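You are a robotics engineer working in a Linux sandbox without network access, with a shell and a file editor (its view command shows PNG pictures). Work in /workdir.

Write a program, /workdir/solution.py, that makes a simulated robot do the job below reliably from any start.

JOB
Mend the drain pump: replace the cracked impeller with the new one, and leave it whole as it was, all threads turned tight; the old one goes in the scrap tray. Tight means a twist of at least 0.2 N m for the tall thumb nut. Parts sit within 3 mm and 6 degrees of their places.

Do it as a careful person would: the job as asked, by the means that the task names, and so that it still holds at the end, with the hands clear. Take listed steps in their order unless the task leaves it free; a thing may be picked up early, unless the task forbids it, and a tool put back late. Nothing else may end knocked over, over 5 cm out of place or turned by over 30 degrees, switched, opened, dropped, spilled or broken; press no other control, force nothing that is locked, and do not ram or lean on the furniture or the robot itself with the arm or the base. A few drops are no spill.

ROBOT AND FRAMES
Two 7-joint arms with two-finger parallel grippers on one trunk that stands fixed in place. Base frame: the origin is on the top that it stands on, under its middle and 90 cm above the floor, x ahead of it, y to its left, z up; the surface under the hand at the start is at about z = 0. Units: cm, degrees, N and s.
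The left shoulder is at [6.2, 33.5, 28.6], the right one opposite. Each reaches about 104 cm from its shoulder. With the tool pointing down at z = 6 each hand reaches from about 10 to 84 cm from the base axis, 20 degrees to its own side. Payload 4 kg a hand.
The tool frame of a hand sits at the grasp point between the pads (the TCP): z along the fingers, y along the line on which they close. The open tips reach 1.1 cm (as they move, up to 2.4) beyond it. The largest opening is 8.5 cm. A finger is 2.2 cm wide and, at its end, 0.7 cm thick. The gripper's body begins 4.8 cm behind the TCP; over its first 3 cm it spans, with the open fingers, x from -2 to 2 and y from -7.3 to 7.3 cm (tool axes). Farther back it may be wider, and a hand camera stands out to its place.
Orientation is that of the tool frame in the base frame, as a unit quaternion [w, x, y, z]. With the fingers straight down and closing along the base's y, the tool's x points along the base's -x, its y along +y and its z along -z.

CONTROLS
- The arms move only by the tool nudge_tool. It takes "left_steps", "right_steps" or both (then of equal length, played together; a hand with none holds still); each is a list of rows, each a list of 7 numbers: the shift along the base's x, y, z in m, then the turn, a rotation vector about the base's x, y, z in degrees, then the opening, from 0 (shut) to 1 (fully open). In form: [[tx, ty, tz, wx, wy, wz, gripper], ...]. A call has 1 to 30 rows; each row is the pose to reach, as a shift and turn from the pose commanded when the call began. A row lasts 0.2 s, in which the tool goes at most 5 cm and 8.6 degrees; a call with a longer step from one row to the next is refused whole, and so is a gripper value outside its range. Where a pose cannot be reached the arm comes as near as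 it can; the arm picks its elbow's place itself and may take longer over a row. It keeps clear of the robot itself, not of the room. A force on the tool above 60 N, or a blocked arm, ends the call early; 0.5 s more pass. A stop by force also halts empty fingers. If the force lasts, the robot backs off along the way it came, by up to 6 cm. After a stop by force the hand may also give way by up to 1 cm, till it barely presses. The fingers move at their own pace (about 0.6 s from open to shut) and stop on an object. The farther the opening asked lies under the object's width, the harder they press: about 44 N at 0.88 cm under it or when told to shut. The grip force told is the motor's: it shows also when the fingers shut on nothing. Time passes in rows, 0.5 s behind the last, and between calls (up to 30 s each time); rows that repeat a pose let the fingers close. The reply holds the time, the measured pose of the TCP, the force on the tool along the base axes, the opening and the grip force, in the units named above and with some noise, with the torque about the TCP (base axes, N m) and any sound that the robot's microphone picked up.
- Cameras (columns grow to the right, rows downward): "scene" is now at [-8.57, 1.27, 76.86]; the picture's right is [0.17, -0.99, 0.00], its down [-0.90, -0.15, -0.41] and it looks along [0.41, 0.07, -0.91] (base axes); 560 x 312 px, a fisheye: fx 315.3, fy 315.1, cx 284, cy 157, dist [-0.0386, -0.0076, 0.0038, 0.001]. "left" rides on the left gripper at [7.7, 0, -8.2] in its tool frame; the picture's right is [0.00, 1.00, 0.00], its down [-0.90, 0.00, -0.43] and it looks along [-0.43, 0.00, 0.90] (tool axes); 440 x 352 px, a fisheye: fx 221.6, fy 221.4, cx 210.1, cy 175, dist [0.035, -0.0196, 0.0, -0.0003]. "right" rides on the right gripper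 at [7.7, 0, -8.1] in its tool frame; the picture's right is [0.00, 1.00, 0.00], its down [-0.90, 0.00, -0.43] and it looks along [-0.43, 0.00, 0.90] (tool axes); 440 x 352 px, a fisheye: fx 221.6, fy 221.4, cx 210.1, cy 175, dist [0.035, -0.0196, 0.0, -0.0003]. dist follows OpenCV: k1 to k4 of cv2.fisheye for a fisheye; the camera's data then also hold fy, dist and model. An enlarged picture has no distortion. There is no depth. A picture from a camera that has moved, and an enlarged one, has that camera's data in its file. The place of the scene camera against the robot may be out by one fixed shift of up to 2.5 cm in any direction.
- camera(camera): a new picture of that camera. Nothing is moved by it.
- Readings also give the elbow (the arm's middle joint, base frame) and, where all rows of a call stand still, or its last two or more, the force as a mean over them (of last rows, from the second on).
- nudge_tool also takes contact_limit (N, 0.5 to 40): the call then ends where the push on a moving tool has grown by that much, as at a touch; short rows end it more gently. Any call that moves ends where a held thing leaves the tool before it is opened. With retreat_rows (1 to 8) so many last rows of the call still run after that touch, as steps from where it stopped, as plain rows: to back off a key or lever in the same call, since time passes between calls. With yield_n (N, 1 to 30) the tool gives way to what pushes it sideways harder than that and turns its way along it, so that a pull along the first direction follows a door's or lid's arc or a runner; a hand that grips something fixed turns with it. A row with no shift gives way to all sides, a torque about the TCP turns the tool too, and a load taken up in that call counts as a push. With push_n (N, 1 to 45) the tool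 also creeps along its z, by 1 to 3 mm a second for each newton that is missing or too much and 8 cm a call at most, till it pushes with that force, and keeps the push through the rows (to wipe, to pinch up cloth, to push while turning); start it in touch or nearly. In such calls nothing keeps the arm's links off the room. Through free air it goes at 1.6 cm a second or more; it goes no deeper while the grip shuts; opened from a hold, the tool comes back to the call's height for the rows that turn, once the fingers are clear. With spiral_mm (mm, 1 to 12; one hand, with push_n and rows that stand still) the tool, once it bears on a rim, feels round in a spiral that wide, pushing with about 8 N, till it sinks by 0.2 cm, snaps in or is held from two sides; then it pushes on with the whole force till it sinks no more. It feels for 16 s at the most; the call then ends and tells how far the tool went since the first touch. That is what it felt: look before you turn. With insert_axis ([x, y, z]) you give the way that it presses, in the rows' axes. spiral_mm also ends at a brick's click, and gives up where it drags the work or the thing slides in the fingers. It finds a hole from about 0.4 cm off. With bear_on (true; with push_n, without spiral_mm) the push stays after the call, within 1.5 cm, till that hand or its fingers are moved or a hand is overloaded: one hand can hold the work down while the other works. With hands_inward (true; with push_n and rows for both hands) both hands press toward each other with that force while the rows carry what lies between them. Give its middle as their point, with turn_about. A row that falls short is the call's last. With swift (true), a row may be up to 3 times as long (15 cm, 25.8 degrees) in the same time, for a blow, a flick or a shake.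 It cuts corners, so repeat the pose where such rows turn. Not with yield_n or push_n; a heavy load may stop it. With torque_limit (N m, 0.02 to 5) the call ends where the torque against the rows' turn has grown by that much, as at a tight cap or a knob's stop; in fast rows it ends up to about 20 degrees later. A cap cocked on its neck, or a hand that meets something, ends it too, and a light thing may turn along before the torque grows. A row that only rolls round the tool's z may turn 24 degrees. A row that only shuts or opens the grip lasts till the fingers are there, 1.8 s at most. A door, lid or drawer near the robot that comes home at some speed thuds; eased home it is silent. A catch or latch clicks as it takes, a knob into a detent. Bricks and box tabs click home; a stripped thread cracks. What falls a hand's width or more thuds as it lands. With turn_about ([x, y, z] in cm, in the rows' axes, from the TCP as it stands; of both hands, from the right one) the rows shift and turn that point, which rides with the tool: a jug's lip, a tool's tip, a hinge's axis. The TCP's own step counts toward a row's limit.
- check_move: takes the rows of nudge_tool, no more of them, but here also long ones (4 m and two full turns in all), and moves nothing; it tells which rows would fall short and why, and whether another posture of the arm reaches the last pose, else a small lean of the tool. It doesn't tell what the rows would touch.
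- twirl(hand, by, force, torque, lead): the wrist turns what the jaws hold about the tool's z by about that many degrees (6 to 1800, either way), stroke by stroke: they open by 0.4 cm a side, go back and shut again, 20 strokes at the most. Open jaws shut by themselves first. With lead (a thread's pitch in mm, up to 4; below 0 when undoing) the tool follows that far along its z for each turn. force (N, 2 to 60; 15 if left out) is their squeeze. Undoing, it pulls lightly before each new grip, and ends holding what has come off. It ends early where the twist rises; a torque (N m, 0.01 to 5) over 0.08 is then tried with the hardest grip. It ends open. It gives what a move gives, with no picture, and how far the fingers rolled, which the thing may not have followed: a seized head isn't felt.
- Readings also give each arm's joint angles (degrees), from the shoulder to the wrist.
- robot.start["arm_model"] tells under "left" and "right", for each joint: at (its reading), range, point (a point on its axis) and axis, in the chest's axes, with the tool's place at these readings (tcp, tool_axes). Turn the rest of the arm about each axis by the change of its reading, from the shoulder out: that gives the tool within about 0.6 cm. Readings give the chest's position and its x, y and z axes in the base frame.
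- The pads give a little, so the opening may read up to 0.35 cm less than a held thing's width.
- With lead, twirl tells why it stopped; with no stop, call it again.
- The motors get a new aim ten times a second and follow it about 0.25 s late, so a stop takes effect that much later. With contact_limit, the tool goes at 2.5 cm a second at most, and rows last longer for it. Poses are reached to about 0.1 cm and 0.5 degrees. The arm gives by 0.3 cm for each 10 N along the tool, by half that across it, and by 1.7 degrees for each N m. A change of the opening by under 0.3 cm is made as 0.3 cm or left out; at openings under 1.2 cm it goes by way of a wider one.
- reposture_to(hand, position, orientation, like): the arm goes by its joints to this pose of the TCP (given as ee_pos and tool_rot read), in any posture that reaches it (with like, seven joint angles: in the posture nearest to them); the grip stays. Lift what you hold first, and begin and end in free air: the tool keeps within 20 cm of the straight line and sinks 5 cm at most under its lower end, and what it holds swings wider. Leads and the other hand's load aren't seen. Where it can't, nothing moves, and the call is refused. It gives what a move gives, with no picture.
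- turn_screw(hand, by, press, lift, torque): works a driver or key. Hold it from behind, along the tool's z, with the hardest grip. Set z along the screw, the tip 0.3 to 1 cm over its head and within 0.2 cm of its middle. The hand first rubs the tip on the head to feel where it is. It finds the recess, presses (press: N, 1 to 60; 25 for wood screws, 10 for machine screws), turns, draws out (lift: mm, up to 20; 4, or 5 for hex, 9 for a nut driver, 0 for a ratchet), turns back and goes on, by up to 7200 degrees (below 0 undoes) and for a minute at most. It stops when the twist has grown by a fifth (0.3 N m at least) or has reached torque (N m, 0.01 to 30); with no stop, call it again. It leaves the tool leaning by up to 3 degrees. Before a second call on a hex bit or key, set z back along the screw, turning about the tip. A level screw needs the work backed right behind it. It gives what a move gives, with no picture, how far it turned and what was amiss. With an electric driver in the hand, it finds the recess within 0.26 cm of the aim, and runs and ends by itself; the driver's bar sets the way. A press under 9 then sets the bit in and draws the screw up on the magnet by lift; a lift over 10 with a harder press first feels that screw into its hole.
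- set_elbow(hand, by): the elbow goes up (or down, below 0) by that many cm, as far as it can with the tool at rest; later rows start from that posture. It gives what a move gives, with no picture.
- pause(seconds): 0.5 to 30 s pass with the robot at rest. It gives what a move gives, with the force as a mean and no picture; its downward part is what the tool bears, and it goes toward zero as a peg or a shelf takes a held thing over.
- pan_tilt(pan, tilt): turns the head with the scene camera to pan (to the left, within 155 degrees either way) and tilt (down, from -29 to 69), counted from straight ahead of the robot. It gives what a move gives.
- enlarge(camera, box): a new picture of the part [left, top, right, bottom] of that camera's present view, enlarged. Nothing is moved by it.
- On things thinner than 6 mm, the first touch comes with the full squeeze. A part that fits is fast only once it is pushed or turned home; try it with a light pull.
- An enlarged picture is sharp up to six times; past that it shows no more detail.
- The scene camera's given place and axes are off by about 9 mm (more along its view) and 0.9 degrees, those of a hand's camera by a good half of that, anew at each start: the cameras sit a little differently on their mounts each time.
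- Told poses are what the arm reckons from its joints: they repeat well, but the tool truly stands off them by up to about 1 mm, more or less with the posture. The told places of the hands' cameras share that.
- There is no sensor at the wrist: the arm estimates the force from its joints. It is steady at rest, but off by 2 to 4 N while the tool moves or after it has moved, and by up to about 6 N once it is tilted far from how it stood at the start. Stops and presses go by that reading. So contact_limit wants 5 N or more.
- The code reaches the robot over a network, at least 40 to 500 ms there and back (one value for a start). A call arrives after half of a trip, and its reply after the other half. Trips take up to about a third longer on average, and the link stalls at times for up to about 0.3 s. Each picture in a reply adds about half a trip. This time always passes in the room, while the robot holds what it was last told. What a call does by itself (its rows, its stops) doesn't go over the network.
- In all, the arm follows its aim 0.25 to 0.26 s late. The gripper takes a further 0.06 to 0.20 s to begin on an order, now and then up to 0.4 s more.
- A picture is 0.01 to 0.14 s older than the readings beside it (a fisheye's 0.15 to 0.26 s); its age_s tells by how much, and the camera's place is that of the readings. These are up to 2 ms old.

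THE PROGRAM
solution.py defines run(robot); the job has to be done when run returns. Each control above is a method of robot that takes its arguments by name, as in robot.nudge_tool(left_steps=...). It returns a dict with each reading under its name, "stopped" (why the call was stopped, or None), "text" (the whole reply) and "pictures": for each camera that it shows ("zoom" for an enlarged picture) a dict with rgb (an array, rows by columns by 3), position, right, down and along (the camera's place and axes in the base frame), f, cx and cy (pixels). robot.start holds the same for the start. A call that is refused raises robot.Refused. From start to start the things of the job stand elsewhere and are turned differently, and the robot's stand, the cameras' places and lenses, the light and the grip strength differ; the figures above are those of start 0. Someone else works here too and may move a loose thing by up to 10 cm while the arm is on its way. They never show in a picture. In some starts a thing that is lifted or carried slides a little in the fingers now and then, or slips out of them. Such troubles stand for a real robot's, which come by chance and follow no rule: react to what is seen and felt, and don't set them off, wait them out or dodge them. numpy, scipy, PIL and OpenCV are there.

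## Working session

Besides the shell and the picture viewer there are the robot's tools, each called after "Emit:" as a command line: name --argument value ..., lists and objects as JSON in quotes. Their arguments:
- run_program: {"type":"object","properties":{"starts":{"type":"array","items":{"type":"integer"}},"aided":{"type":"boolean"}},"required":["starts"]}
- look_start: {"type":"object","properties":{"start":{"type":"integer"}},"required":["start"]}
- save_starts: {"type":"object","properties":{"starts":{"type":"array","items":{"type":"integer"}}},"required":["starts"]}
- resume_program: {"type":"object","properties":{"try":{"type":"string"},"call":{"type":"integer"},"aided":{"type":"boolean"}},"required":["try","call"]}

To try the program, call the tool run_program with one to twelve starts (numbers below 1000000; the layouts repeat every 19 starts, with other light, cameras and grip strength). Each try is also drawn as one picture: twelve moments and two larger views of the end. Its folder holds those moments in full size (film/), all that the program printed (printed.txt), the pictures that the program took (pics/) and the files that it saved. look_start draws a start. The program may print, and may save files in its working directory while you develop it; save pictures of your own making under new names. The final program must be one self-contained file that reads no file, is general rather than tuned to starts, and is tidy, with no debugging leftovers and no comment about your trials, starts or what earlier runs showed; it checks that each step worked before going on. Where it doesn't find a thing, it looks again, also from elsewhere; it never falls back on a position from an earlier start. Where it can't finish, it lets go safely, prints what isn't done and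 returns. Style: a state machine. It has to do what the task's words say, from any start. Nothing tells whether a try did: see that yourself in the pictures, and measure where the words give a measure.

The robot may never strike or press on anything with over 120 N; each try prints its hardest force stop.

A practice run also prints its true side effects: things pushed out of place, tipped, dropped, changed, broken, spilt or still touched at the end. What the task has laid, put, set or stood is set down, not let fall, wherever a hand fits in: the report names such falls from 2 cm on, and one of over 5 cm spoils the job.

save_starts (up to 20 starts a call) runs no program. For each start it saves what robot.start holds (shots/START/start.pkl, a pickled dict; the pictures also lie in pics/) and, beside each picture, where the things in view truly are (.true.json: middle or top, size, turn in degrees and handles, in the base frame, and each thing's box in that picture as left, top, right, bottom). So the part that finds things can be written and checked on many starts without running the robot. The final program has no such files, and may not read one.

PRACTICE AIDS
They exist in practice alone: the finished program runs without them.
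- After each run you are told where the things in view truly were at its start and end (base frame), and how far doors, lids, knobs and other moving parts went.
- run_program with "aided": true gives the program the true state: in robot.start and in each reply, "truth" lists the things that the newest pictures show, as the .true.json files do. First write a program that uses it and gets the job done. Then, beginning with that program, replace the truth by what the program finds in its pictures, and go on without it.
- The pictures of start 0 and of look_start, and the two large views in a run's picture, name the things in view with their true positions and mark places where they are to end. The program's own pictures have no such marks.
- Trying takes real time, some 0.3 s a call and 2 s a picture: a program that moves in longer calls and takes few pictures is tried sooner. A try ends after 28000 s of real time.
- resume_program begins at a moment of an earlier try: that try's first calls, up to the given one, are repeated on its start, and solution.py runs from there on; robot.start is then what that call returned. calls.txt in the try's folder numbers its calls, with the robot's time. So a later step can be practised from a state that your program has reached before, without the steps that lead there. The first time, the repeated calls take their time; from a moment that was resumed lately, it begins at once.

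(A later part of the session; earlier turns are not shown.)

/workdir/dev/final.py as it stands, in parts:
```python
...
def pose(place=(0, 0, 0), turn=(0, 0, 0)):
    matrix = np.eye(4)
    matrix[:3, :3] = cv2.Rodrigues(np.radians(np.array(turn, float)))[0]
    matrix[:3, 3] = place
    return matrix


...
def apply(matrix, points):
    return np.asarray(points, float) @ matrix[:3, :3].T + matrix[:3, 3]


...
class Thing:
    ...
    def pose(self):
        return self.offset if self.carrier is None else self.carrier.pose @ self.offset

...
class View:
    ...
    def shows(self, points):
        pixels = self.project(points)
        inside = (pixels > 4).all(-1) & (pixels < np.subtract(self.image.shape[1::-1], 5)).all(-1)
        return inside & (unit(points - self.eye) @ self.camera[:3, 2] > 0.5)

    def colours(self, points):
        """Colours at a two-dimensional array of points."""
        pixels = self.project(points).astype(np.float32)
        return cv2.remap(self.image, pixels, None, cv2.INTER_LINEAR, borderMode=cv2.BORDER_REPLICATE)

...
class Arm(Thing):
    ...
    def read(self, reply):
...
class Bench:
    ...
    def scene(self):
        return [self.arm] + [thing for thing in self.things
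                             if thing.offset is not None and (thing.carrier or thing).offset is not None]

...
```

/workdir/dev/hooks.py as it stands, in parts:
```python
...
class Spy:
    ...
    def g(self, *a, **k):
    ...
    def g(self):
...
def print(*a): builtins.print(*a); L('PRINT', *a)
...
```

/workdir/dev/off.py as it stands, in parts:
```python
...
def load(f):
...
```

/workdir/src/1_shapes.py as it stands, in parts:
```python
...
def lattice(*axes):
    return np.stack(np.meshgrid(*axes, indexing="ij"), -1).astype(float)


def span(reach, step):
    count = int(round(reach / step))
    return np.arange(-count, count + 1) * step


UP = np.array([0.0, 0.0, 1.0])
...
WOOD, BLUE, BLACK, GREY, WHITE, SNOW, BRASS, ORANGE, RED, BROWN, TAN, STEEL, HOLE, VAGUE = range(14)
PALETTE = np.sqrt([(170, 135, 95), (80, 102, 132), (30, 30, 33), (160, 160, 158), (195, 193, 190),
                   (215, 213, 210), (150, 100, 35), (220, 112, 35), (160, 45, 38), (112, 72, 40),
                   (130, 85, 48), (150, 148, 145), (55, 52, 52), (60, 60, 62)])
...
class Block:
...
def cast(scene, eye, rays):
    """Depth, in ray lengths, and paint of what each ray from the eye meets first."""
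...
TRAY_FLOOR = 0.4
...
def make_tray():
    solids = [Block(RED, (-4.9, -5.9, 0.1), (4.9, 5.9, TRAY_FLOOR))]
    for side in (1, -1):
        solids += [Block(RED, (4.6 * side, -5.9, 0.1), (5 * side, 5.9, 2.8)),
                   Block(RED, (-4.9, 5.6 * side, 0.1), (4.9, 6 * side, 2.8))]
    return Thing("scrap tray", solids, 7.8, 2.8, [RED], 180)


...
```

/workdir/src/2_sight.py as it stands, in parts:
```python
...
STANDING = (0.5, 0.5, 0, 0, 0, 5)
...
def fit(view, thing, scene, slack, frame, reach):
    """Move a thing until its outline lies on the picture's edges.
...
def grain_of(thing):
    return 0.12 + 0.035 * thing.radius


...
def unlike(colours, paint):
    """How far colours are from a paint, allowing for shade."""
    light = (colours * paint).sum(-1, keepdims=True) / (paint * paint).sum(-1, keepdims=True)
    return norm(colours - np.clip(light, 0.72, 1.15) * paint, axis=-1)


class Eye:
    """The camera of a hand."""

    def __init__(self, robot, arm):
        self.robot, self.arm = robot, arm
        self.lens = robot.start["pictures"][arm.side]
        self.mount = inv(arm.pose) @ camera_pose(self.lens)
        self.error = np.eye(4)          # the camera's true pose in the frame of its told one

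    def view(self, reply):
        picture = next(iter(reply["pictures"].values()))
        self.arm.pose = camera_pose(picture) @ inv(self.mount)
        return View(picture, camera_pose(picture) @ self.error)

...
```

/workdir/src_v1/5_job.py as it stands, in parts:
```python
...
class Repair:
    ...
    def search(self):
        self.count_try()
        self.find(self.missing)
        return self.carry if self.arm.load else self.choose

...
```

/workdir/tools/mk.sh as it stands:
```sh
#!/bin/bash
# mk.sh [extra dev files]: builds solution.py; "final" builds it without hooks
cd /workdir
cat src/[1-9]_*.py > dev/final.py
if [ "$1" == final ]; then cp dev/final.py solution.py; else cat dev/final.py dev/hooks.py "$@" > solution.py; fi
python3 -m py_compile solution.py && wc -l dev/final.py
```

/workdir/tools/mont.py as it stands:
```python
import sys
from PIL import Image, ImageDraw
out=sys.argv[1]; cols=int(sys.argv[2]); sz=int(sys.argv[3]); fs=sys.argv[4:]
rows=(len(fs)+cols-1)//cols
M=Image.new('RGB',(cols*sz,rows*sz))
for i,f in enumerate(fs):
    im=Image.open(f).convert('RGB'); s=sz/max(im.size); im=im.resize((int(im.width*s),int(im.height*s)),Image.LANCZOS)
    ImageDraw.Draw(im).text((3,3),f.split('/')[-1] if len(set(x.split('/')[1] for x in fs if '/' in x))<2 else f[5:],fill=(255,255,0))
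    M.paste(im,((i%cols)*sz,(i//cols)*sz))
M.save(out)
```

View /workdir/runs/010_start5/film.png

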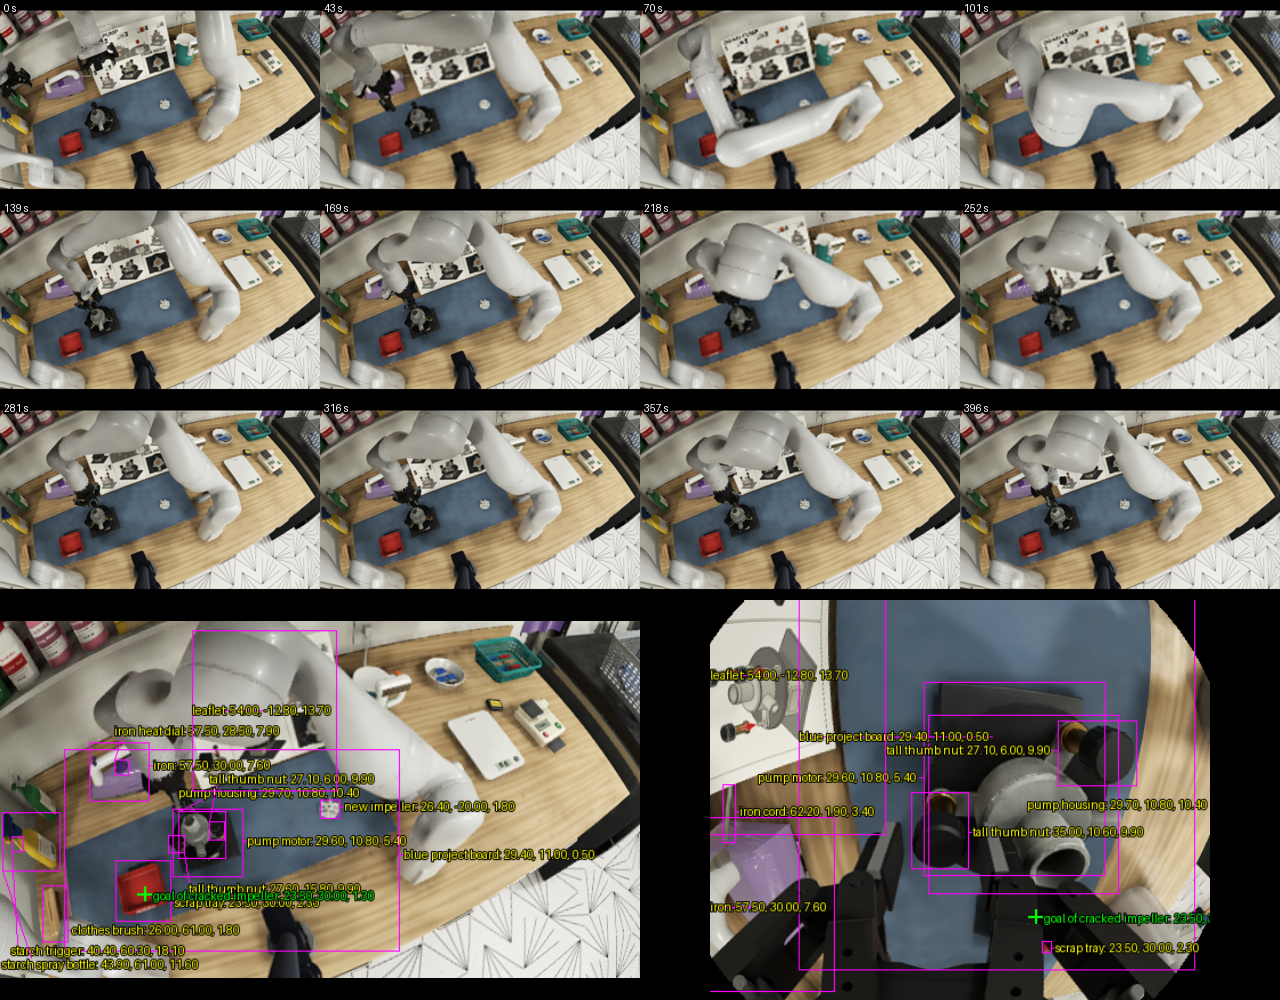

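```bash
cd /workdir; grep -H "scrap tray [TF]" runs/00[89]_*/log.txt | cut -c1-220; python3 tools/mont.py v/m1.png 3 420 runs/009_start5/o010* runs/009_start5/o027* runs/009_start5/o077* runs/009_start5/o154* runs/009_start3/o010* runs/009_start10/o010*
```

```text
runs/008_start0/log.txt:  #5 recognise scrap tray True 0.88/193 0.88/193 0.88/193 0.89/193 0.63/192 at [23.54 30.41  2.3 ] yaw 1.0 tilt 0.0 cpu 1.2
runs/008_start0/log.txt:  #39 see scrap tray True 0.65/156 at [23.59 29.97  2.3 ] yaw -0.1 tilt 0.0 | err [0.09 0.07 0.  ] true yaw 0 tilt 0 cpu 0.1
runs/008_start10/log.txt:  #16 recognise scrap tray False 0.39/175 0.38/175 0.38/172 0.38/175 0.40/172 none cpu 1.2
runs/008_start10/log.txt:  #18 recognise scrap tray True 0.66/184 0.66/184 0.62/194 0.55/194 0.55/194 at [28.13 34.1   2.3 ] yaw 179.1 tilt 0.0 | err [ 0.83 -1.4  -0.  ] true yaw -1 tilt 0 cpu 1.1
runs/008_start17/log.txt:  #5 recognise scrap tray True 0.79/194 0.79/194 0.79/194 0.79/194 0.55/193 at [21.92 30.63  2.3 ] yaw -0.1 tilt 0.0 cpu 1.3
runs/008_start3/log.txt:  #5 recognise scrap tray True 0.83/197 0.83/197 0.83/197 0.83/197 0.51/195 at [28.39 30.79  2.3 ] yaw 0.3 tilt 0.0 | err [-0.11  0.79 -0.  ] true yaw 0 tilt 0 cpu 1.1
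runs/009_start10/log.txt:  #10 recognise scrap tray True 0.57/209 0.37/209 0.35/205 0.56/209 0.12/195 0.19/194 0.15/192 at [27.87 35.56  2.3 ] yaw -0.9 tilt 0.0 | err [ 0.57  0.06 -0.  ] true yaw -1 tilt 0 cpu 1.1
runs/009_start10/log.txt:  #16 see scrap tray True 0.57/209 at [27.88 35.55  2.3 ] yaw -1.0 tilt 0.0 | err [ 0.58  0.05 -0.  ] true yaw -1 tilt 0 cpu 0.1
runs/009_start10/log.txt:  #20 see scrap tray True 0.56/209 at [27.87 35.6   2.3 ] yaw -1.1 tilt 0.0 | err [ 0.57  0.1  -0.  ] true yaw -1 tilt 0 cpu 0.1
runs/009_start10/log.txt:  #25 see scrap tray True 0.57/207 at [27.83 35.58  2.3 ] yaw -1.2 tilt 0.0 | err [ 0.53  0.08 -0.  ] true yaw -1 tilt 0 cpu 0.1
runs/009_start10/log.txt:  #30 see scrap tray True 0.57/208 at [27.91 35.59  2.3 ] yaw -1.1 tilt 0.0 | err [ 0.61  0.09 -0.  ] true yaw -1 tilt 0 cpu 0.1
runs/009_start10/log.txt:  #35 see scrap tray True 0.58/207 at [27.88 35.56  2.3 ] yaw -1.2 tilt 0.0 | err [ 0.58  0.06 -0.  ] true yaw -1 tilt 0 cpu 0.1
runs/009_start10/log.txt:  #40 see scrap tray True 0.57/207 at [27.9  35.58  2.3 ] yaw -1.1 tilt 0.0 | err [ 0.6   0.08 -0.  ] true yaw -1 tilt 0 cpu 0.1
runs/009_start10/log.txt:  #45 see scrap tray True 0.56/209 at [27.89 35.64  2.3 ] yaw -1.1 tilt 0.0 | err [ 0.59  0.14 -0.  ] true yaw -1 tilt 0 cpu 0.1
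runs/009_start10/log.txt:  #49 see scrap tray True 0.57/207 at [27.86 35.58  2.3 ] yaw -1.1 tilt 0.0 | err [ 0.56  0.08 -0.  ] true yaw -1 tilt 0 cpu 0.1
runs/009_start10/log.txt:  #53 see scrap tray True 0.56/209 at [27.87 35.59  2.3 ] yaw -1.1 tilt 0.0 | err [ 0.57  0.09 -0.  ] true yaw -1 tilt 0 cpu 0.1
runs/009_start10/log.txt:  #57 see scrap tray True 0.57/209 at [27.9  35.59  2.3 ] yaw -1.1 tilt 0.0 | err [ 0.6   0.09 -0.  ] true yaw -1 tilt 0 cpu 0.1
runs/009_start10/log.txt:  #62 see scrap tray True 0.57/208 at [27.89 35.57  2.3 ] yaw -1.1 tilt 0.0 | err [ 0.59  0.07 -0.  ] true yaw -1 tilt 0 cpu 0.1
runs/009_start10/log.txt:  #66 see scrap tray True 0.57/207 at [27.86 35.58  2.3 ] yaw -1.2 tilt 0.0 | err [ 0.56  0.08 -0.  ] true yaw -1 tilt 0 cpu 0.1
runs/009_start10/log.txt:  #71 see scrap tray True 0.56/209 at [27.9 35.6  2.3] yaw -1.1 tilt 0.0 | err [ 0.6  0.1 -0. ] true yaw -1 tilt 0 cpu 0.1
runs/009_start10/log.txt:  #75 see scrap tray True 0.58/207 at [27.87 35.55  2.3 ] yaw -1.2 tilt 0.0 | err [ 0.57  0.05 -0.  ] true yaw -1 tilt 0 cpu 0.1
runs/009_start10/log.txt:  #79 see scrap tray True 0.57/209 at [27.88 35.59  2.3 ] yaw -1.0 tilt 0.0 | err [ 0.58  0.09 -0.  ] true yaw -1 tilt 0 cpu 0.1
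runs/009_start10/log.txt:  #83 see scrap tray True 0.58/209 at [27.9  35.53  2.3 ] yaw -1.1 tilt 0.0 | err [ 0.6   0.03 -0.  ] true yaw -1 tilt 0 cpu 0.1
runs/009_start17/log.txt:  #10 recognise scrap tray True 0.60/205 0.53/210 0.53/210 0.24/212 0.15/197 0.27/197 0.16/197 at [22.65 30.63  2.3 ] yaw -1.2 tilt 0.0 | err [ 0.35  0.13 -0.  ] true yaw -1 tilt 0 cpu 1.4
runs/009_start17/log.txt:  #21 see scrap tray True 0.61/205 at [22.71 30.74  2.3 ] yaw -1.2 tilt 0.0 | err [ 0.41  0.14 -0.  ] true yaw -1 tilt 0 cpu 0.1
runs/009_start17/log.txt:  #25 see scrap tray True 0.57/205 at [22.62 30.7   2.3 ] yaw -1.5 tilt 0.0 | err [ 0.32  0.1  -0.  ] true yaw -1 tilt 0 cpu 0.1
runs/009_start17/log.txt:  #29 see scrap tray True 0.60/205 at [22.61 30.74  2.3 ] yaw -1.2 tilt 0.0 | err [ 0.31  0.14 -0.  ] true yaw -1 tilt 0 cpu 0.1
runs/009_start17/log.txt:  #33 see scrap tray True 0.60/205 at [22.61 30.7   2.3 ] yaw -1.3 tilt 0.0 | err [ 0.31  0.1  -0.  ] true yaw -1 tilt 0 cpu 0.1
runs/009_start17/log.txt:  #37 see scrap tray True 0.58/205 at [22.66 30.67  2.3 ] yaw -1.3 tilt 0.0 | err [ 0.36  0.07 -0.  ] true yaw -1 tilt 0 cpu 0.1
runs/009_start17/log.txt:  #42 see scrap tray True 0.58/205 at [22.62 30.71  2.3 ] yaw -1.6 tilt 0.0 | err [ 0.32  0.11 -0.  ] true yaw -1 tilt 0 cpu 0.1
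runs/009_start17/log.txt:  #46 see scrap tray True 0.61/205 at [22.64 30.69  2.3 ] yaw -1.2 tilt 0.0 | err [ 0.34  0.09 -0.  ] true yaw -1 tilt 0 cpu 0.1
runs/009_start17/log.txt:  #51 see scrap tray True 0.61/205 at [22.66 30.69  2.3 ] yaw -1.3 tilt 0.0 | err [ 0.36  0.09 -0.  ] true yaw -1 tilt 0 cpu 0.1
runs/009_start17/log.txt:  #55 see scrap tray True 0.57/205 at [22.64 30.67  2.3 ] yaw -1.7 tilt 0.0 | err [ 0.34  0.07 -0.  ] true yaw -1 tilt 0 cpu 0.1
runs/009_start17/log.txt:  #59 see scrap tray True 0.59/205 at [22.64 30.71  2.3 ] yaw -1.3 tilt 0.0 | err [ 0.34  0.11 -0.  ] true yaw -1 tilt 0 cpu 0.1
runs/009_start17/log.txt:  #63 see scrap tray True 0.62/205 at [22.63 30.69  2.3 ] yaw -1.3 tilt 0.0 | err [ 0.33  0.09 -0.  ] true yaw -1 tilt 0 cpu 0.1
runs/009_start17/log.txt:  #67 see scrap tray True 0.61/205 at [22.7  30.65  2.3 ] yaw -1.4 tilt 0.0 | err [ 0.4   0.05 -0.  ] true yaw -1 tilt 0 cpu 0.1
runs/009_start17/log.txt:  #71 see scrap tray True 0.56/205 at [22.62 30.7   2.3 ] yaw -1.7 tilt 0.0 | err [ 0.32  0.1  -0.  ] true yaw -1 tilt 0 cpu 0.1
runs/009_start17/log.txt:  #75 see scrap tray True 0.57/205 at [22.57 30.67  2.3 ] yaw -1.6 tilt 0.0 | err [ 0.27  0.07 -0.  ] true yaw -1 tilt 0 cpu 0.1
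runs/009_start17/log.txt:  #79 see scrap tray True 0.61/205 at [22.6  30.78  2.3 ] yaw -1.1 tilt 0.0 | err [ 0.3   0.18 -0.  ] true yaw -1 tilt 0 cpu 0.1
runs/009_start17/log.txt:  #83 see scrap tray True 0.56/205 at [22.65 30.7   2.3 ] yaw -1.7 tilt 0.0 | err [ 0.35  0.1  -0.  ] true yaw -1 tilt 0 cpu 0.1
runs/009_start3/log.txt:  #10 recognise scrap tray False 0.41/177 0.43/201 0.43/201 0.20/194 0.23/200 0.16/204 0.14/194 none cpu 1.3
runs/009_start3/log.txt:  #11 recognise scrap tray True 0.36/195 0.41/164 0.36/174 0.35/163 0.24/204 0.71/145 0.37/155 at [34.3  61.71  1.4 ] yaw -0.3 tilt 0.0 | err [ 5.8  31.71 -0.9 ] true yaw 0 tilt 0 cpu 1.2
runs/009_start3/log.txt:  #18 see scrap tray True 0.56/140 at [34.1  61.26  1.4 ] yaw 0.3 tilt 0.0 | err [ 5.6  31.26 -0.9 ] true yaw 0 tilt 0 cpu 0.1
runs/009_start3/log.txt:  #22 see scrap tray False 0.53/143 at [34.1  61.26  1.4 ] yaw 0.3 tilt 0.0 | err [ 5.6  31.26 -0.9 ] true yaw 0 tilt 0 cpu 0.1
runs/009_start3/log.txt:  #26 recognise scrap tray True 0.55/200 0.27/155 0.23/204 0.32/197 0.23/200 0.09/194 0.15/204 at [28.84 29.87  2.3 ] yaw -0.2 tilt 0.0 | err [ 0.34 -0.13 -0.  ] true yaw 0 tilt 0 cpu 1.2
runs/009_start3/log.txt:  #28 see scrap tray True 0.58/201 at [28.72 30.01  2.3 ] yaw 0.0 tilt 0.0 | err [ 0.22  0.01 -0.  ] true yaw 0 tilt 0 cpu 0.1
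runs/009_start3/log.txt:  #32 see scrap tray True 0.58/201 at [28.69 30.04  2.3 ] yaw 0.1 tilt 0.0 | err [ 0.19  0.04 -0.  ] true yaw 0 tilt 0 cpu 0.1
runs/009_start3/log.txt:  #36 see scrap tray False 0.45/159 at [28.69 30.04  2.3 ] yaw 0.1 tilt 0.0 | err [ 0.19  0.04 -0.  ] true yaw 0 tilt 0 cpu 0.1
runs/009_start3/log.txt:  #40 recognise scrap tray True 0.59/200 0.12/199 0.21/204 0.32/197 0.24/199 0.11/194 0.12/204 at [28.84 29.89  2.3 ] yaw -0.1 tilt 0.0 | err [ 0.34 -0.11 -0.  ] true yaw 0 tilt 0 cpu 1.2
runs/009_start3/log.txt:  #42 see scrap tray True 0.58/201 at [28.73 30.02  2.3 ] yaw 0.0 tilt 0.0 | err [ 0.23  0.02 -0.  ] true yaw 0 tilt 0 cpu 0.1
runs/009_start3/log.txt:  #46 see scrap tray True 0.57/201 at [28.71 30.04  2.3 ] yaw 0.2 tilt 0.0 | err [ 0.21  0.04 -0.  ] true yaw 0 tilt 0 cpu 0.1
runs/009_start3/log.txt:  #50 see scrap tray False 0.45/158 at [28.71 30.04  2.3 ] yaw 0.2 tilt 0.0 | err [ 0.21  0.04 -0.  ] true yaw 0 tilt 0 cpu 0.1
runs/009_start3/log.txt:  #54 recognise scrap tray False 0.51/200 0.18/195 0.15/178 0.33/197 0.22/198 0.12/193 0.14/204 none cpu 1.4
runs/009_start3/log.txt:  #55 recognise scrap tray False 0.36/175 0.19/158 0.17/163 0.37/175 0.52/148 0.20/175 0.22/180 none cpu 1.4
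runs/009_start3/log.txt:  #57 recognise scrap tray False 0.46/158 0.41/201 0.41/201 0.15/194 0.21/199 0.14/194 0.20/204 none cpu 1.5
runs/009_start3/log.txt:  #58 recognise scrap tray True 0.50/153 0.45/169 0.31/156 0.72/143 0.29/182 0.26/157 0.31/173 at [34.05 61.18  1.4 ] yaw -0.4 tilt 0.0 | err [ 5.55 31.18 -0.9 ] true yaw 0 tilt 0 cpu 1.3
runs/009_start3/log.txt:  #60 see scrap tray False 0.54/143 at [34.05 61.18  1.4 ] yaw -0.4 tilt 0.0 | err [ 5.55 31.18 -0.9 ] true yaw 0 tilt 0 cpu 0.1
runs/009_start3/log.txt:  #64 recognise scrap tray False 0.50/200 0.34/200 0.20/195 0.33/197 0.12/195 0.15/204 0.10/194 none cpu 1.4
runs/009_start3/log.txt:  #65 recognise scrap tray False 0.37/175 0.20/159 0.51/148 0.37/175 0.21/159 0.18/175 0.17/180 none cpu 1.2
runs/009_start3/log.txt:  #67 recognise scrap tray False 0.44/201 0.41/201 0.32/200 0.40/201 0.16/192 0.18/204 0.13/194 none cpu 1.1
runs/009_start3/log.txt:  #68 recognise scrap tray True 0.32/197 0.72/143 0.31/195 0.31/163 0.25/148 0.27/183 0.25/160 at [34.05 61.17  1.4 ] yaw -0.3 tilt 0.0 | err [ 5.55 31.17 -0.9 ] true yaw 0 tilt 0 cpu 1.3
runs/009_start3/log.txt:  #70 see scrap tray True 0.55/144 at [34.07 61.33  1.4 ] yaw 0.0 tilt 0.0 | err [ 5.57 31.33 -0.9 ] true yaw 0 tilt 0 cpu 0.1
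runs/009_start3/log.txt:  #74 see scrap tray False 0.54/143 at [34.07 61.33  1.4 ] yaw 0.0 tilt 0.0 | err [ 5.57 31.33 -0.9 ] true yaw 0 tilt 0 cpu 0.1
runs/009_start3/log.txt:  #78 recognise scrap tray False 0.52/200 0.32/200 0.20/195 0.33/196 0.21/198 0.12/194 0.14/204 none cpu 1.3
runs/009_start3/log.txt:  #79 recognise scrap tray False 0.37/175 0.19/159 0.21/171 0.37/175 0.51/148 0.17/174 0.14/180 none cpu 1.1
runs/009_start3/log.txt:  #81 recognise scrap tray False 0.40/201 0.41/201 0.41/201 0.40/201 0.19/204 0.13/194 0.14/194 none cpu 1.2
runs/009_start3/log.txt:  #82 recognise scrap tray True 0.32/176 0.72/144 0.31/175 0.29/164 0.44/156 0.32/148 0.29/164 at [34.06 61.23  1.4 ] yaw -0.5 tilt 0.0 | err [ 5.56 31.23 -0.9 ] true yaw 0 tilt 0 cpu 1.2
runs/009_start3/log.txt:  #84 see scrap tray False 0.52/143 at [34.06 61.23  1.4 ] yaw -0.5 tilt 0.0 | err [ 5.56 31.23 -0.9 ] true yaw 0 tilt 0 cpu 0.1
runs/009_start3/log.txt:  #88 recognise scrap tray False 0.51/200 0.32/200 0.20/195 0.33/197 0.13/195 0.11/194 0.14/204 none cpu 1.0
runs/009_start3/log.txt:  #89 recognise scrap tray False 0.36/175 0.50/148 0.22/169 0.36/175 0.16/174 0.22/174 0.17/180 none cpu 1.3
runs/009_start3/log.txt:  #91 recognise scrap tray False 0.45/201 0.42/201 0.32/166 0.46/201 0.18/204 0.16/193 0.12/194 none cpu 1.3
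runs/009_start3/log.txt:  #92 recognise scrap tray True 0.32/173 0.32/175 0.27/154 0.71/143 0.28/182 0.44/143 0.25/160 at [34.05 61.19  1.4 ] yaw -0.4 tilt 0.0 | err [ 5.55 31.19 -0.9 ] true yaw 0 tilt 0 cpu 1.2
runs/009_start3/log.txt:  #94 see scrap tray True 0.55/143 at [34.11 61.13  1.4 ] yaw 0.1 tilt 0.0 | err [ 5.61 31.13 -0.9 ] true yaw 0 tilt 0 cpu 0.1
runs/009_start3/log.txt:  #98 see scrap tray True 0.55/143 at [34.08 61.17  1.4 ] yaw 0.2 tilt 0.0 | err [ 5.58 31.17 -0.9 ] true yaw 0 tilt 0 cpu 0.1
runs/009_start3/log.txt:  #102 see scrap tray False 0.50/143 at [34.08 61.17  1.4 ] yaw 0.2 tilt 0.0 | err [ 5.58 31.17 -0.9 ] true yaw 0 tilt 0 cpu 0.1
runs/009_start3/log.txt:  #106 recognise scrap tray False 0.51/200 0.13/199 0.22/204 0.32/197 0.16/196 0.11/193 0.14/204 none cpu 1.1
runs/009_start3/log.txt:  #107 recognise scrap tray False 0.37/175 0.51/148 0.17/174 0.22/167 0.37/175 0.21/173 0.19/175 none cpu 1.2
runs/009_start3/log.txt:  #109 recognise scrap tray False 0.44/201 0.41/201 0.41/200 0.16/193 0.19/199 0.18/204 0.14/195 none cpu 1.1
runs/009_start3/log.txt:  #110 recognise scrap tray True 0.56/134 0.72/144 0.45/170 0.29/154 0.49/154 0.32/164 0.52/151 at [34.07 61.29  1.4 ] yaw -0.4 tilt 0.0 | err [ 5.57 31.29 -0.9 ] true yaw 0 tilt 0 cpu 1.3
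runs/009_start3/log.txt:  #112 see scrap tray False 0.52/143 at [34.07 61.29  1.4 ] yaw -0.4 tilt 0.0 | err [ 5.57 31.29 -0.9 ] true yaw 0 tilt 0 cpu 0.1
runs/009_start3/log.txt:  #116 recognise scrap tray False 0.51/200 0.32/200 0.20/195 0.32/200 0.14/195 0.09/194 0.15/204 none cpu 1.4
runs/009_start3/log.txt:  #117 recognise scrap tray False 0.38/175 0.20/168 0.51/148 0.38/175 0.20/173 0.20/175 0.21/180 none cpu 1.3
runs/009_start3/log.txt:  #119 recognise scrap tray False 0.45/201 0.41/201 0.42/201 0.40/201 0.18/204 0.15/192 0.13/194 none cpu 1.3
runs/009_start3/log.txt:  #120 recognise scrap tray True 0.45/170 0.45/170 0.28/154 0.71/143 0.22/205 0.36/164 0.49/150 at [34.1  61.19  1.4 ] yaw -0.3 tilt 0.0 | err [ 5.6  31.19 -0.9 ] true yaw 0 tilt 0 cpu 1.3
runs/009_start5/log.txt:  #10 recognise scrap tray True 0.59/210 0.57/202 0.57/202 0.34/212 0.15/197 0.16/197 0.18/198 at [23.98 30.15  2.3 ] yaw -0.4 tilt 0.0 | err [ 0.48  0.15 -0.  ] true yaw 0 tilt 0 cpu 1.3
runs/009_start5/log.txt:  #27 see scrap tray False 0.53/212 at [23.98 30.15  2.3 ] yaw -0.4 tilt 0.0 | err [ 0.48  0.15 -0.  ] true yaw 0 tilt 0 cpu 0.1
runs/009_start5/log.txt:  #32 recognise scrap tray True 0.60/207 0.19/208 0.35/208 0.30/204 0.33/208 0.15/199 0.16/204 at [23.76 29.95  2.3 ] yaw -0.2 tilt 0.0 | err [ 0.26 -0.05  0.  ] true yaw 0 tilt 0 cpu 1.2
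runs/009_start5/log.txt:  #45 see scrap tray False 0.55/212 at [23.76 29.95  2.3 ] yaw -0.2 tilt 0.0 | err [ 0.26 -0.05  0.  ] true yaw 0 tilt 0 cpu 0.1
runs/009_start5/log.txt:  #52 recognise scrap tray False 0.54/207 0.39/199 0.39/198 0.17/200 0.21/205 0.17/206 0.14/199 none cpu 1.4
runs/009_start5/log.txt:  #54 recognise scrap tray True 0.58/211 0.53/202 0.53/202 0.37/212 0.23/212 0.14/197 0.18/197 at [24.   30.19  2.3 ] yaw -0.4 tilt 0.0 | err [ 0.5   0.19 -0.  ] true yaw 0 tilt 0 cpu 1.4
runs/009_start5/log.txt:  #77 see scrap tray False 0.47/146 at [24.   30.19  2.3 ] yaw -0.4 tilt 0.0 | err [ 0.5   0.19 -0.  ] true yaw 0 tilt 0 cpu 0.1
runs/009_start5/log.txt:  #78 see scrap tray False 0.51/212 at [24.   30.19  2.3 ] yaw -0.4 tilt 0.0 | err [ 0.5   0.19 -0.  ] true yaw 0 tilt 0 cpu 0.1
runs/009_start5/log.txt:  #87 recognise scrap tray False 0.54/207 0.18/157 0.34/208 0.17/200 0.21/205 0.12/199 0.14/204 none cpu 1.5
runs/009_start5/log.txt:  #89 recognise scrap tray True 0.59/212 0.54/202 0.54/202 0.26/212 0.14/197 0.17/197 0.15/198 at [23.98 30.2   2.3 ] yaw -0.3 tilt 0.0 | err [ 0.48  0.2  -0.  ] true yaw 0 tilt 0 cpu 1.3
runs/009_start5/log.txt:  #91 see scrap tray True 0.63/141 at [23.91 30.1   2.3 ] yaw 0.3 tilt 0.0 | err [ 0.41  0.1  -0.  ] true yaw 0 tilt 0 cpu 0.1
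runs/009_start5/log.txt:  #154 see scrap tray False 0.55/211 at [23.91 30.1   2.3 ] yaw 0.3 tilt 0.0 | err [ 0.41 -0.   -0.  ] true yaw 0 tilt 0 cpu 0.1
runs/009_start5/log.txt:  #157 recognise scrap tray False 0.37/209 0.39/183 0.39/195 0.14/200 0.13/189 0.16/208 0.10/203 none cpu 1.2
runs/009_start5/log.txt:  #159 recognise scrap tray False 0.18/212 0.35/210 0.37/210 0.15/204 0.13/204 0.13/196 0.12/197 none cpu 1.3
runs/009_start5/log.txt:  #161 recognise scrap tray False 0.47/206 0.31/206 0.32/206 0.52/205 0.33/207 0.17/192 0.10/192 none cpu 1.3
runs/009_start5/log.txt:  #162 recognise scrap tray True 0.51/122 0.51/116 0.59/122 0.59/122 0.59/121 0.60/111 0.49/123 at [26.25 61.4   1.4 ] yaw -83.2 tilt 0.0 | err [ 2.75 31.3  -0.9 ] true yaw 0 tilt 0 cpu 1.2
runs/009_start5/log.txt:  #207 see scrap tray False 0.47/146 at [26.25 61.4   1.4 ] yaw -83.2 tilt 0.0 | err [ 2.75 31.3  -0.9 ] true yaw 0 tilt 0 cpu 0.1
runs/009_start5/log.txt:  #211 recognise scrap tray False 0.54/208 0.25/208 0.53/208 0.32/208 0.19/205 0.14/199 0.14/204 none cpu 1.1
runs/009_start5/log.txt:  #212 recognise scrap tray False 0.54/190 0.23/187 0.21/192 0.32/191 0.23/190 0.48/134 0.23/198 none cpu 1.2
runs/009_start5/log.txt:  #214 recognise scrap tray True 0.57/211 0.52/202 0.57/211 0.26/212 0.17/197 0.17/197 0.15/200 at [24.   30.26  2.3 ] yaw -0.3 tilt 0.0 | err [ 0.5   0.16 -0.  ] true yaw 0 tilt 0 cpu 1.1
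runs/009_start5/log.txt:  #220 see scrap tray False 0.44/160 at [24.   30.26  2.3 ] yaw -0.3 tilt 0.0 | err [ 0.5   0.16 -0.  ] true yaw 0 tilt 0 cpu 0.1
runs/009_start5/log.txt:  #221 see scrap tray False 0.50/212 at [24.   30.26  2.3 ] yaw -0.3 tilt 0.0 | err [ 0.5   0.16 -0.  ] true yaw 0 tilt 0 cpu 0.1
runs/009_start5/log.txt:  #224 recognise scrap tray False 0.54/207 0.39/198 0.22/207 0.26/203 0.28/208 0.18/206 0.11/199 none cpu 0.7
runs/009_start5/log.txt:  #226 recognise scrap tray True 0.57/211 0.51/202 0.51/202 0.29/212 0.15/197 0.17/197 0.18/198 at [24.01 30.29  2.3 ] yaw -0.3 tilt 0.0 | err [ 0.51  0.19 -0.  ] true yaw 0 tilt 0 cpu 0.7
runs/009_start5/log.txt:  #228 see scrap tray True 0.69/161 at [23.69 30.17  2.3 ] yaw -0.2 tilt 0.0 | err [ 0.19  0.07 -0.  ] true yaw 0 tilt 0 cpu 0.1
runs/009_start5/log.txt:  #230 see scrap tray False 0.53/212 at [23.69 30.17  2.3 ] yaw -0.2 tilt 0.0 | err [ 0.19  0.07 -0.  ] true yaw 0 tilt 0 cpu 0.1
runs/009_start5/log.txt:  #234 recognise scrap tray False 0.35/207 0.42/207 0.38/196 0.22/153 0.13/199 0.15/205 0.10/203 none cpu 0.7
runs/009_start5/log.txt:  #236 recognise scrap tray True 0.51/211 0.55/202 0.55/202 0.29/204 0.22/204 0.16/196 0.12/196 at [25.1  29.19  2.98] yaw -90.3 tilt 0.0 | err [ 1.6  -0.91  0.68] true yaw 0 tilt 0 cpu 0.7
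```

View /workdir/v/m1.png

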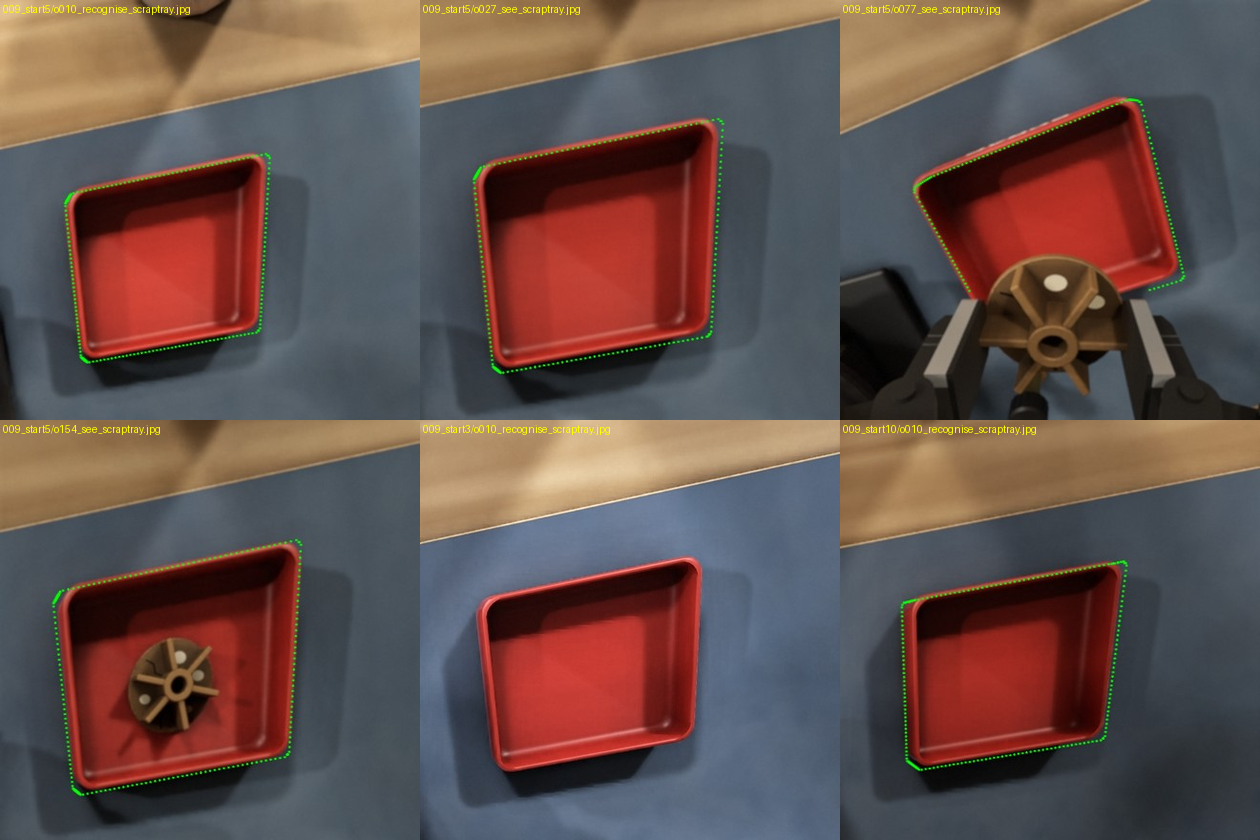

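```bash
cd /workdir/dev; cat > t4.py <<'EOF'
from off import *
from scipy.optimize import minimize
data=[]
for s in (3,5,10,17):
    d=f'../runs/009_start{s}/'
    fs=sorted(glob.glob(d+'o*scraptray.jpg'))
    seen=set()
    for f in fs:
        n=f.split('/o')[-1][:3]; rep,v,p,names=load(d+f'p{n}.pkl')
        tr=[x for x in p['truth'] if x['name']=='scrap tray']
        if not tr: continue
        tr=tr[0]; key=tuple(np.round(v.eye/3))
        c=np.array(tr['centre'])
        if key in seen or not v.shows(c[None])[0]: continue
        seen.add(key)
        T=pose((c[0],c[1],0.9),(0,0,tr['yaw']+90)); data.append((v,T,s,n))
        if len(data)==1: print(tr)
print(len(data))
# measure each side's apparent position at assumed rim height
for v,T,s,n in data:
    out=[]
    for ax,sg,half,oth in ((0,1,5,6),(0,-1,5,6),(1,1,6,5),(1,-1,6,5)):
        t=np.linspace(-oth+1.5,oth-1.5,30); P=np.zeros((30,3)); P[:,ax]=sg*half; P[:,1-ax]=t; P[:,2]=2.8
        o=np.zeros(3); o[ax]=sg; off=np.arange(-1.2,1.2,0.02)
        pts=apply(T,P[:,None]+off[:,None]*o); col=v.colours(pts)
        red=np.median(col[...,0]-col[...,2],axis=0); g=np.gradient(ndimage.gaussian_filter1d(red,2))
        out.append(half+off[g.argmin()])
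    print(s,n,apply(inv(T),v.eye),np.round(out,2))
EOF
python3 t4.py
```

```text
{'name': 'scrap tray', 'centre': [28.5, 30.0, 2.3], 'size': [12.0, 10.0, 2.8], 'yaw': -90.0, 'tilt': 0, 'foot_top_z': [0.9, 3.7]}
11
3 010 [ -4.95 -10.77  37.09] [5.36 4.7  6.02 6.2 ]
3 026 [-10.95  -5.69  37.03] [5.2  5.   5.86 6.1 ]
5 010 [  0.42 -10.37  37.08] [5.38 4.72 6.   6.2 ]
5 032 [-5.51 -5.37 36.99] [5.32 4.8  5.96 6.06]
5 077 [-5.9   3.07 20.76] [5.14 5.02 6.08 5.94]
5 161 [ -6.44 -18.32  37.  ] [5.46 4.76 5.98 6.72]
5 220 [-5.99  3.16 24.46] [5.16 4.96 6.08 5.96]
10 010 [ -3.92 -16.16  38.05] [5.5  4.62 5.86 6.7 ]
10 020 [ -4.   -15.99  38.05] [5.48 4.62 5.9  6.64]
17 010 [  1.44 -11.02  37.01] [5.26 4.82 5.96 6.28]
17 029 [  1.4  -11.03  37.11] [5.22 4.88 6.   6.28]
```

```bash
cd /workdir; python3 - <<'EOF'
import re
def sub(f,a,b,n=1):
    s=open(f).read(); assert s.count(a)>=1,(f,a); open(f,'w').write(s.replace(a,b) if n==0 else s.replace(a,b,n))
sub('src/1_shapes.py','''    solids = [Block(RED, (-4.9, -5.9, 0.1), (4.9, 5.9, TRAY_FLOOR))]
    for side in (1, -1):
        solids += [Block(RED, (4.6 * side, -5.9, 0.1), (5 * side, 5.9, 2.8)),
                   Block(RED, (-4.9, 5.6 * side, 0.1), (4.9, 6 * side, 2.8))]
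''','''    solids = [Block(RED, (-4.7, -5.7, 0.1), (4.7, 5.7, TRAY_FLOOR))]
    for side in (1, -1):
        solids += [Block(RED, (4.6 * side, -5.3, 0.1), (5.02 * side, 5.3, 2.75)),
                   Block(RED, (-4.3, 5.6 * side, 0.1), (4.3, 6 * side, 2.75))]
        solids += [Block(VAGUE, (4.2 * side, 5.2 * end, 0), (5.1 * side, 6.1 * end, 2.8)) for end in (1, -1)]
''')
sub('src/2_sight.py','''class Eye:''','''def off_colour(view, thing, scene):
    """How far the picture's colour, where the thing should show its main paint, is from that paint."""
    across = span(thing.size, thing.size / 10)
    points = thing.middle + lattice(across, across, 0).reshape(-1, 3) @ view.camera[:3, :3].T
    depth, paint = cast(scene, view.eye, points - view.eye)
    own = (paint == thing.paints[0]) & (cast([thing], view.eye, points - view.eye)[0] <= depth)
    if not own.any():
        return 0.0
    return unlike(np.median(view.colours(points[own][None])[0], axis=0), PALETTE[thing.paints[0]])


class Eye:''')
EOF
tools/mk.sh; cd dev; cat > t5.py <<'EOF'
from off import *
import collections
res=collections.defaultdict(list)
for d in sorted(glob.glob('../runs/00[89]_start*/')):
    lines=[l for l in open(d+'log.txt') if re.match(r'  #\d+ (see|recognise) ',l) and ' True ' in l]
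    done=set()
    for l in lines:
        n=int(l.split()[0][1:]); name=re.match(r'  #\d+ \w+ (.*?) True',l).group(1)
        m=re.search(r'at \[(.*?)\] yaw (\S+) tilt (\S+)',l); c=np.array(m.group(1).split(),float)
        rep,v,p,names=load(d+f'p{n:03d}.pkl'); th=names[name]
        key=(name,tuple(np.round(v.eye/4)),tuple(np.round(c/2)))
        if key in done or float(m.group(3))>1: continue
        done.add(key)
        th.carrier=None; th.pose=pose(c-UP*th.height/2,(0,0,float(m.group(2))))
        sc=rep.bench.scene()
        e=re.search(r'err \[(.*?)\]',l); bad=e and norm(np.array(e.group(1).split(),float))>2
        sh=fit(v,th,sc,STANDING,pose(th.middle),2*grain_of(th))
        res[name.rstrip('123 '),bool(bad)].append((round(float(off_colour(v,th,sc)),1),round(float(sh[0]),2),int(norm(v.eye-c)),d[-9:-1].split('t')[-1]))
for k,v in res.items():
    a=np.array([x[:3] for x in v]); print(k,len(v),'colour',np.percentile(a[:,0],[0,50,90,100]),'share',np.percentile(a[:,1],[0,10,50,100]))
    if 'tray' in k[0] or k[1]: print('   ',v)
EOF
python3 t5.py
```

```text
1331 dev/final.py
('pump', False) 80 colour [0.1  0.5  1.31 5.7 ] share [0.55 0.76 0.89 0.98]
('scrap tray', False) 17 colour [0.1  0.3  0.54 0.6 ] share [0.63 0.69 0.79 0.99]
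    [(0.3, 0.99, 44, '0'), (0.1, 0.79, 20, '0'), (0.3, 0.75, 47, '10'), (0.1, 0.95, 45, '17'), (0.1, 0.99, 45, '3'), (0.2, 0.71, 40, '10'), (0.5, 0.77, 37, '17'), (0.4, 0.8, 37, '17'), (0.1, 0.66, 37, '3'), (0.3, 0.75, 37, '3'), (0.2, 0.77, 37, '3'), (0.4, 0.81, 37, '5'), (0.3, 0.78, 36, '5'), (0.1, 0.81, 37, '5'), (0.6, 0.93, 20, '5'), (0.4, 0.95, 24, '5'), (0.6, 0.63, 36, '5')]
('new impeller', False) 18 colour [0.  0.4 0.6 0.7] share [0.8  0.84 0.91 0.97]
('thumb nut', False) 20 colour [0.1 0.5 0.6 0.6] share [0.78 0.88 0.93 1.  ]
('housing', False) 6 colour [0.1 0.5 0.6 0.6] share [0.83 0.85 0.89 0.95]
('shaft cap', False) 6 colour [0.2 0.4 2.  3.3] share [0.67 0.82 1.   1.  ]
('cracked impeller', False) 13 colour [0.1 0.3 0.6 1.3] share [0.56 0.66 0.9  0.95]
('scrap tray', True) 3 colour [4.5  5.   5.48 5.6 ] share [0.63 0.63 0.64 0.79]
    [(5.6, 0.79, 57, '3'), (5.0, 0.63, 56, '3'), (4.5, 0.64, 62, '5')]
```

```bash
cd /workdir/dev; sed -i 's/^        res\[name.rstrip/        if off_colour(v,th,sc)>1.2: print(d,l[:60],round(float(off_colour(v,th,sc)),1))\n        res[name.rstrip/' t5.py; python3 t5.py | grep runs
```

```text
../runs/008_start0/   #12 see pump True 0.94/141 at [28.39 11.03  5.4 ] yaw -0.2 1.4
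../runs/008_start0/   #13 see pump True 0.91/119 at [28.36 10.99  5.4 ] yaw -0.2 1.3
../runs/008_start0/   #17 see pump True 0.96/164 at [28.42 10.94  5.4 ] yaw -0.7 4.7
../runs/008_start0/   #18 see pump True 0.94/149 at [28.43 10.89  5.4 ] yaw -0.8 5.1
../runs/008_start10/   #37 see pump True 0.84/141 at [32.31 16.22  5.4 ] yaw -130 4.0
../runs/008_start10/   #38 see pump True 0.87/131 at [32.23 16.19  5.4 ] yaw -130 5.7
../runs/008_start17/   #17 see pump True 0.96/166 at [27.06 11.27  5.4 ] yaw -1.2 4.5
../runs/008_start17/   #18 see pump True 0.93/156 at [27.  11.3  5.4] yaw -1.3 ti 4.9
../runs/008_start17/   #54 recognise cracked impeller True 0.69/350 0.69/344 0.68 1.3
../runs/009_start3/   #11 recognise scrap tray True 0.36/195 0.41/164 0.36/174 0 5.6
../runs/009_start3/   #70 see scrap tray True 0.55/144 at [34.07 61.33  1.4 ] ya 5.0
../runs/009_start5/   #105 see shaft cap True 0.67/141 at [39.46  6.87  1.65] ya 3.3
../runs/009_start5/   #131 see pump True 0.88/160 at [28.4  10.76  5.4 ] yaw -8. 5.3
../runs/009_start5/   #162 recognise scrap tray True 0.51/122 0.51/116 0.59/122  4.5
```

```bash
cd /workdir; grep -n "#10[3-7] " runs/009_start5/log.txt | cut -c1-250; python3 tools/mont.py v/m1.png 3 400 runs/009_start5/o104* runs/009_start5/o105* runs/009_start5/o131*
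```

```text
446:  #103 see shaft cap True 0.98/142 at [39.49  6.82  1.65] yaw -160.0 tilt 0.0 | err [-0.01  0.02 -0.05] true yaw 200 tilt 0 cpu 0.1
447:  #104 undisturbed True 0.81/358 0.00/0 0.84/279 0.86/43 0.88/228 0.82/257 0.89/144 0.00/0
451:  #105 see shaft cap True 0.67/141 at [39.46  6.87  1.65] yaw -160.0 tilt 0.0 | err [-0.04  0.07 -0.05] true yaw 200 tilt 0 cpu 0.0
459:  #106 see_load shaft cap True 0.86/57 0.32/102 0.82/58 at [28.43 11.19 11.83] yaw -144.5 tilt 0.2 | err [ 0.03  0.09 -0.07] true yaw 216 tilt 2 inhand [-0.03  0.09  2.67] turn [0.08 0.22 0.02] planned [ 0.   -0.    2.66] cpu 0.2
460:  #107 see pump True 0.92/427 at [28.31 11.09  5.4 ] yaw -4.2 tilt 0.0 | err [ 0.01  0.09 -0.  ] true yaw -4 tilt 0 cpu 0.2
```

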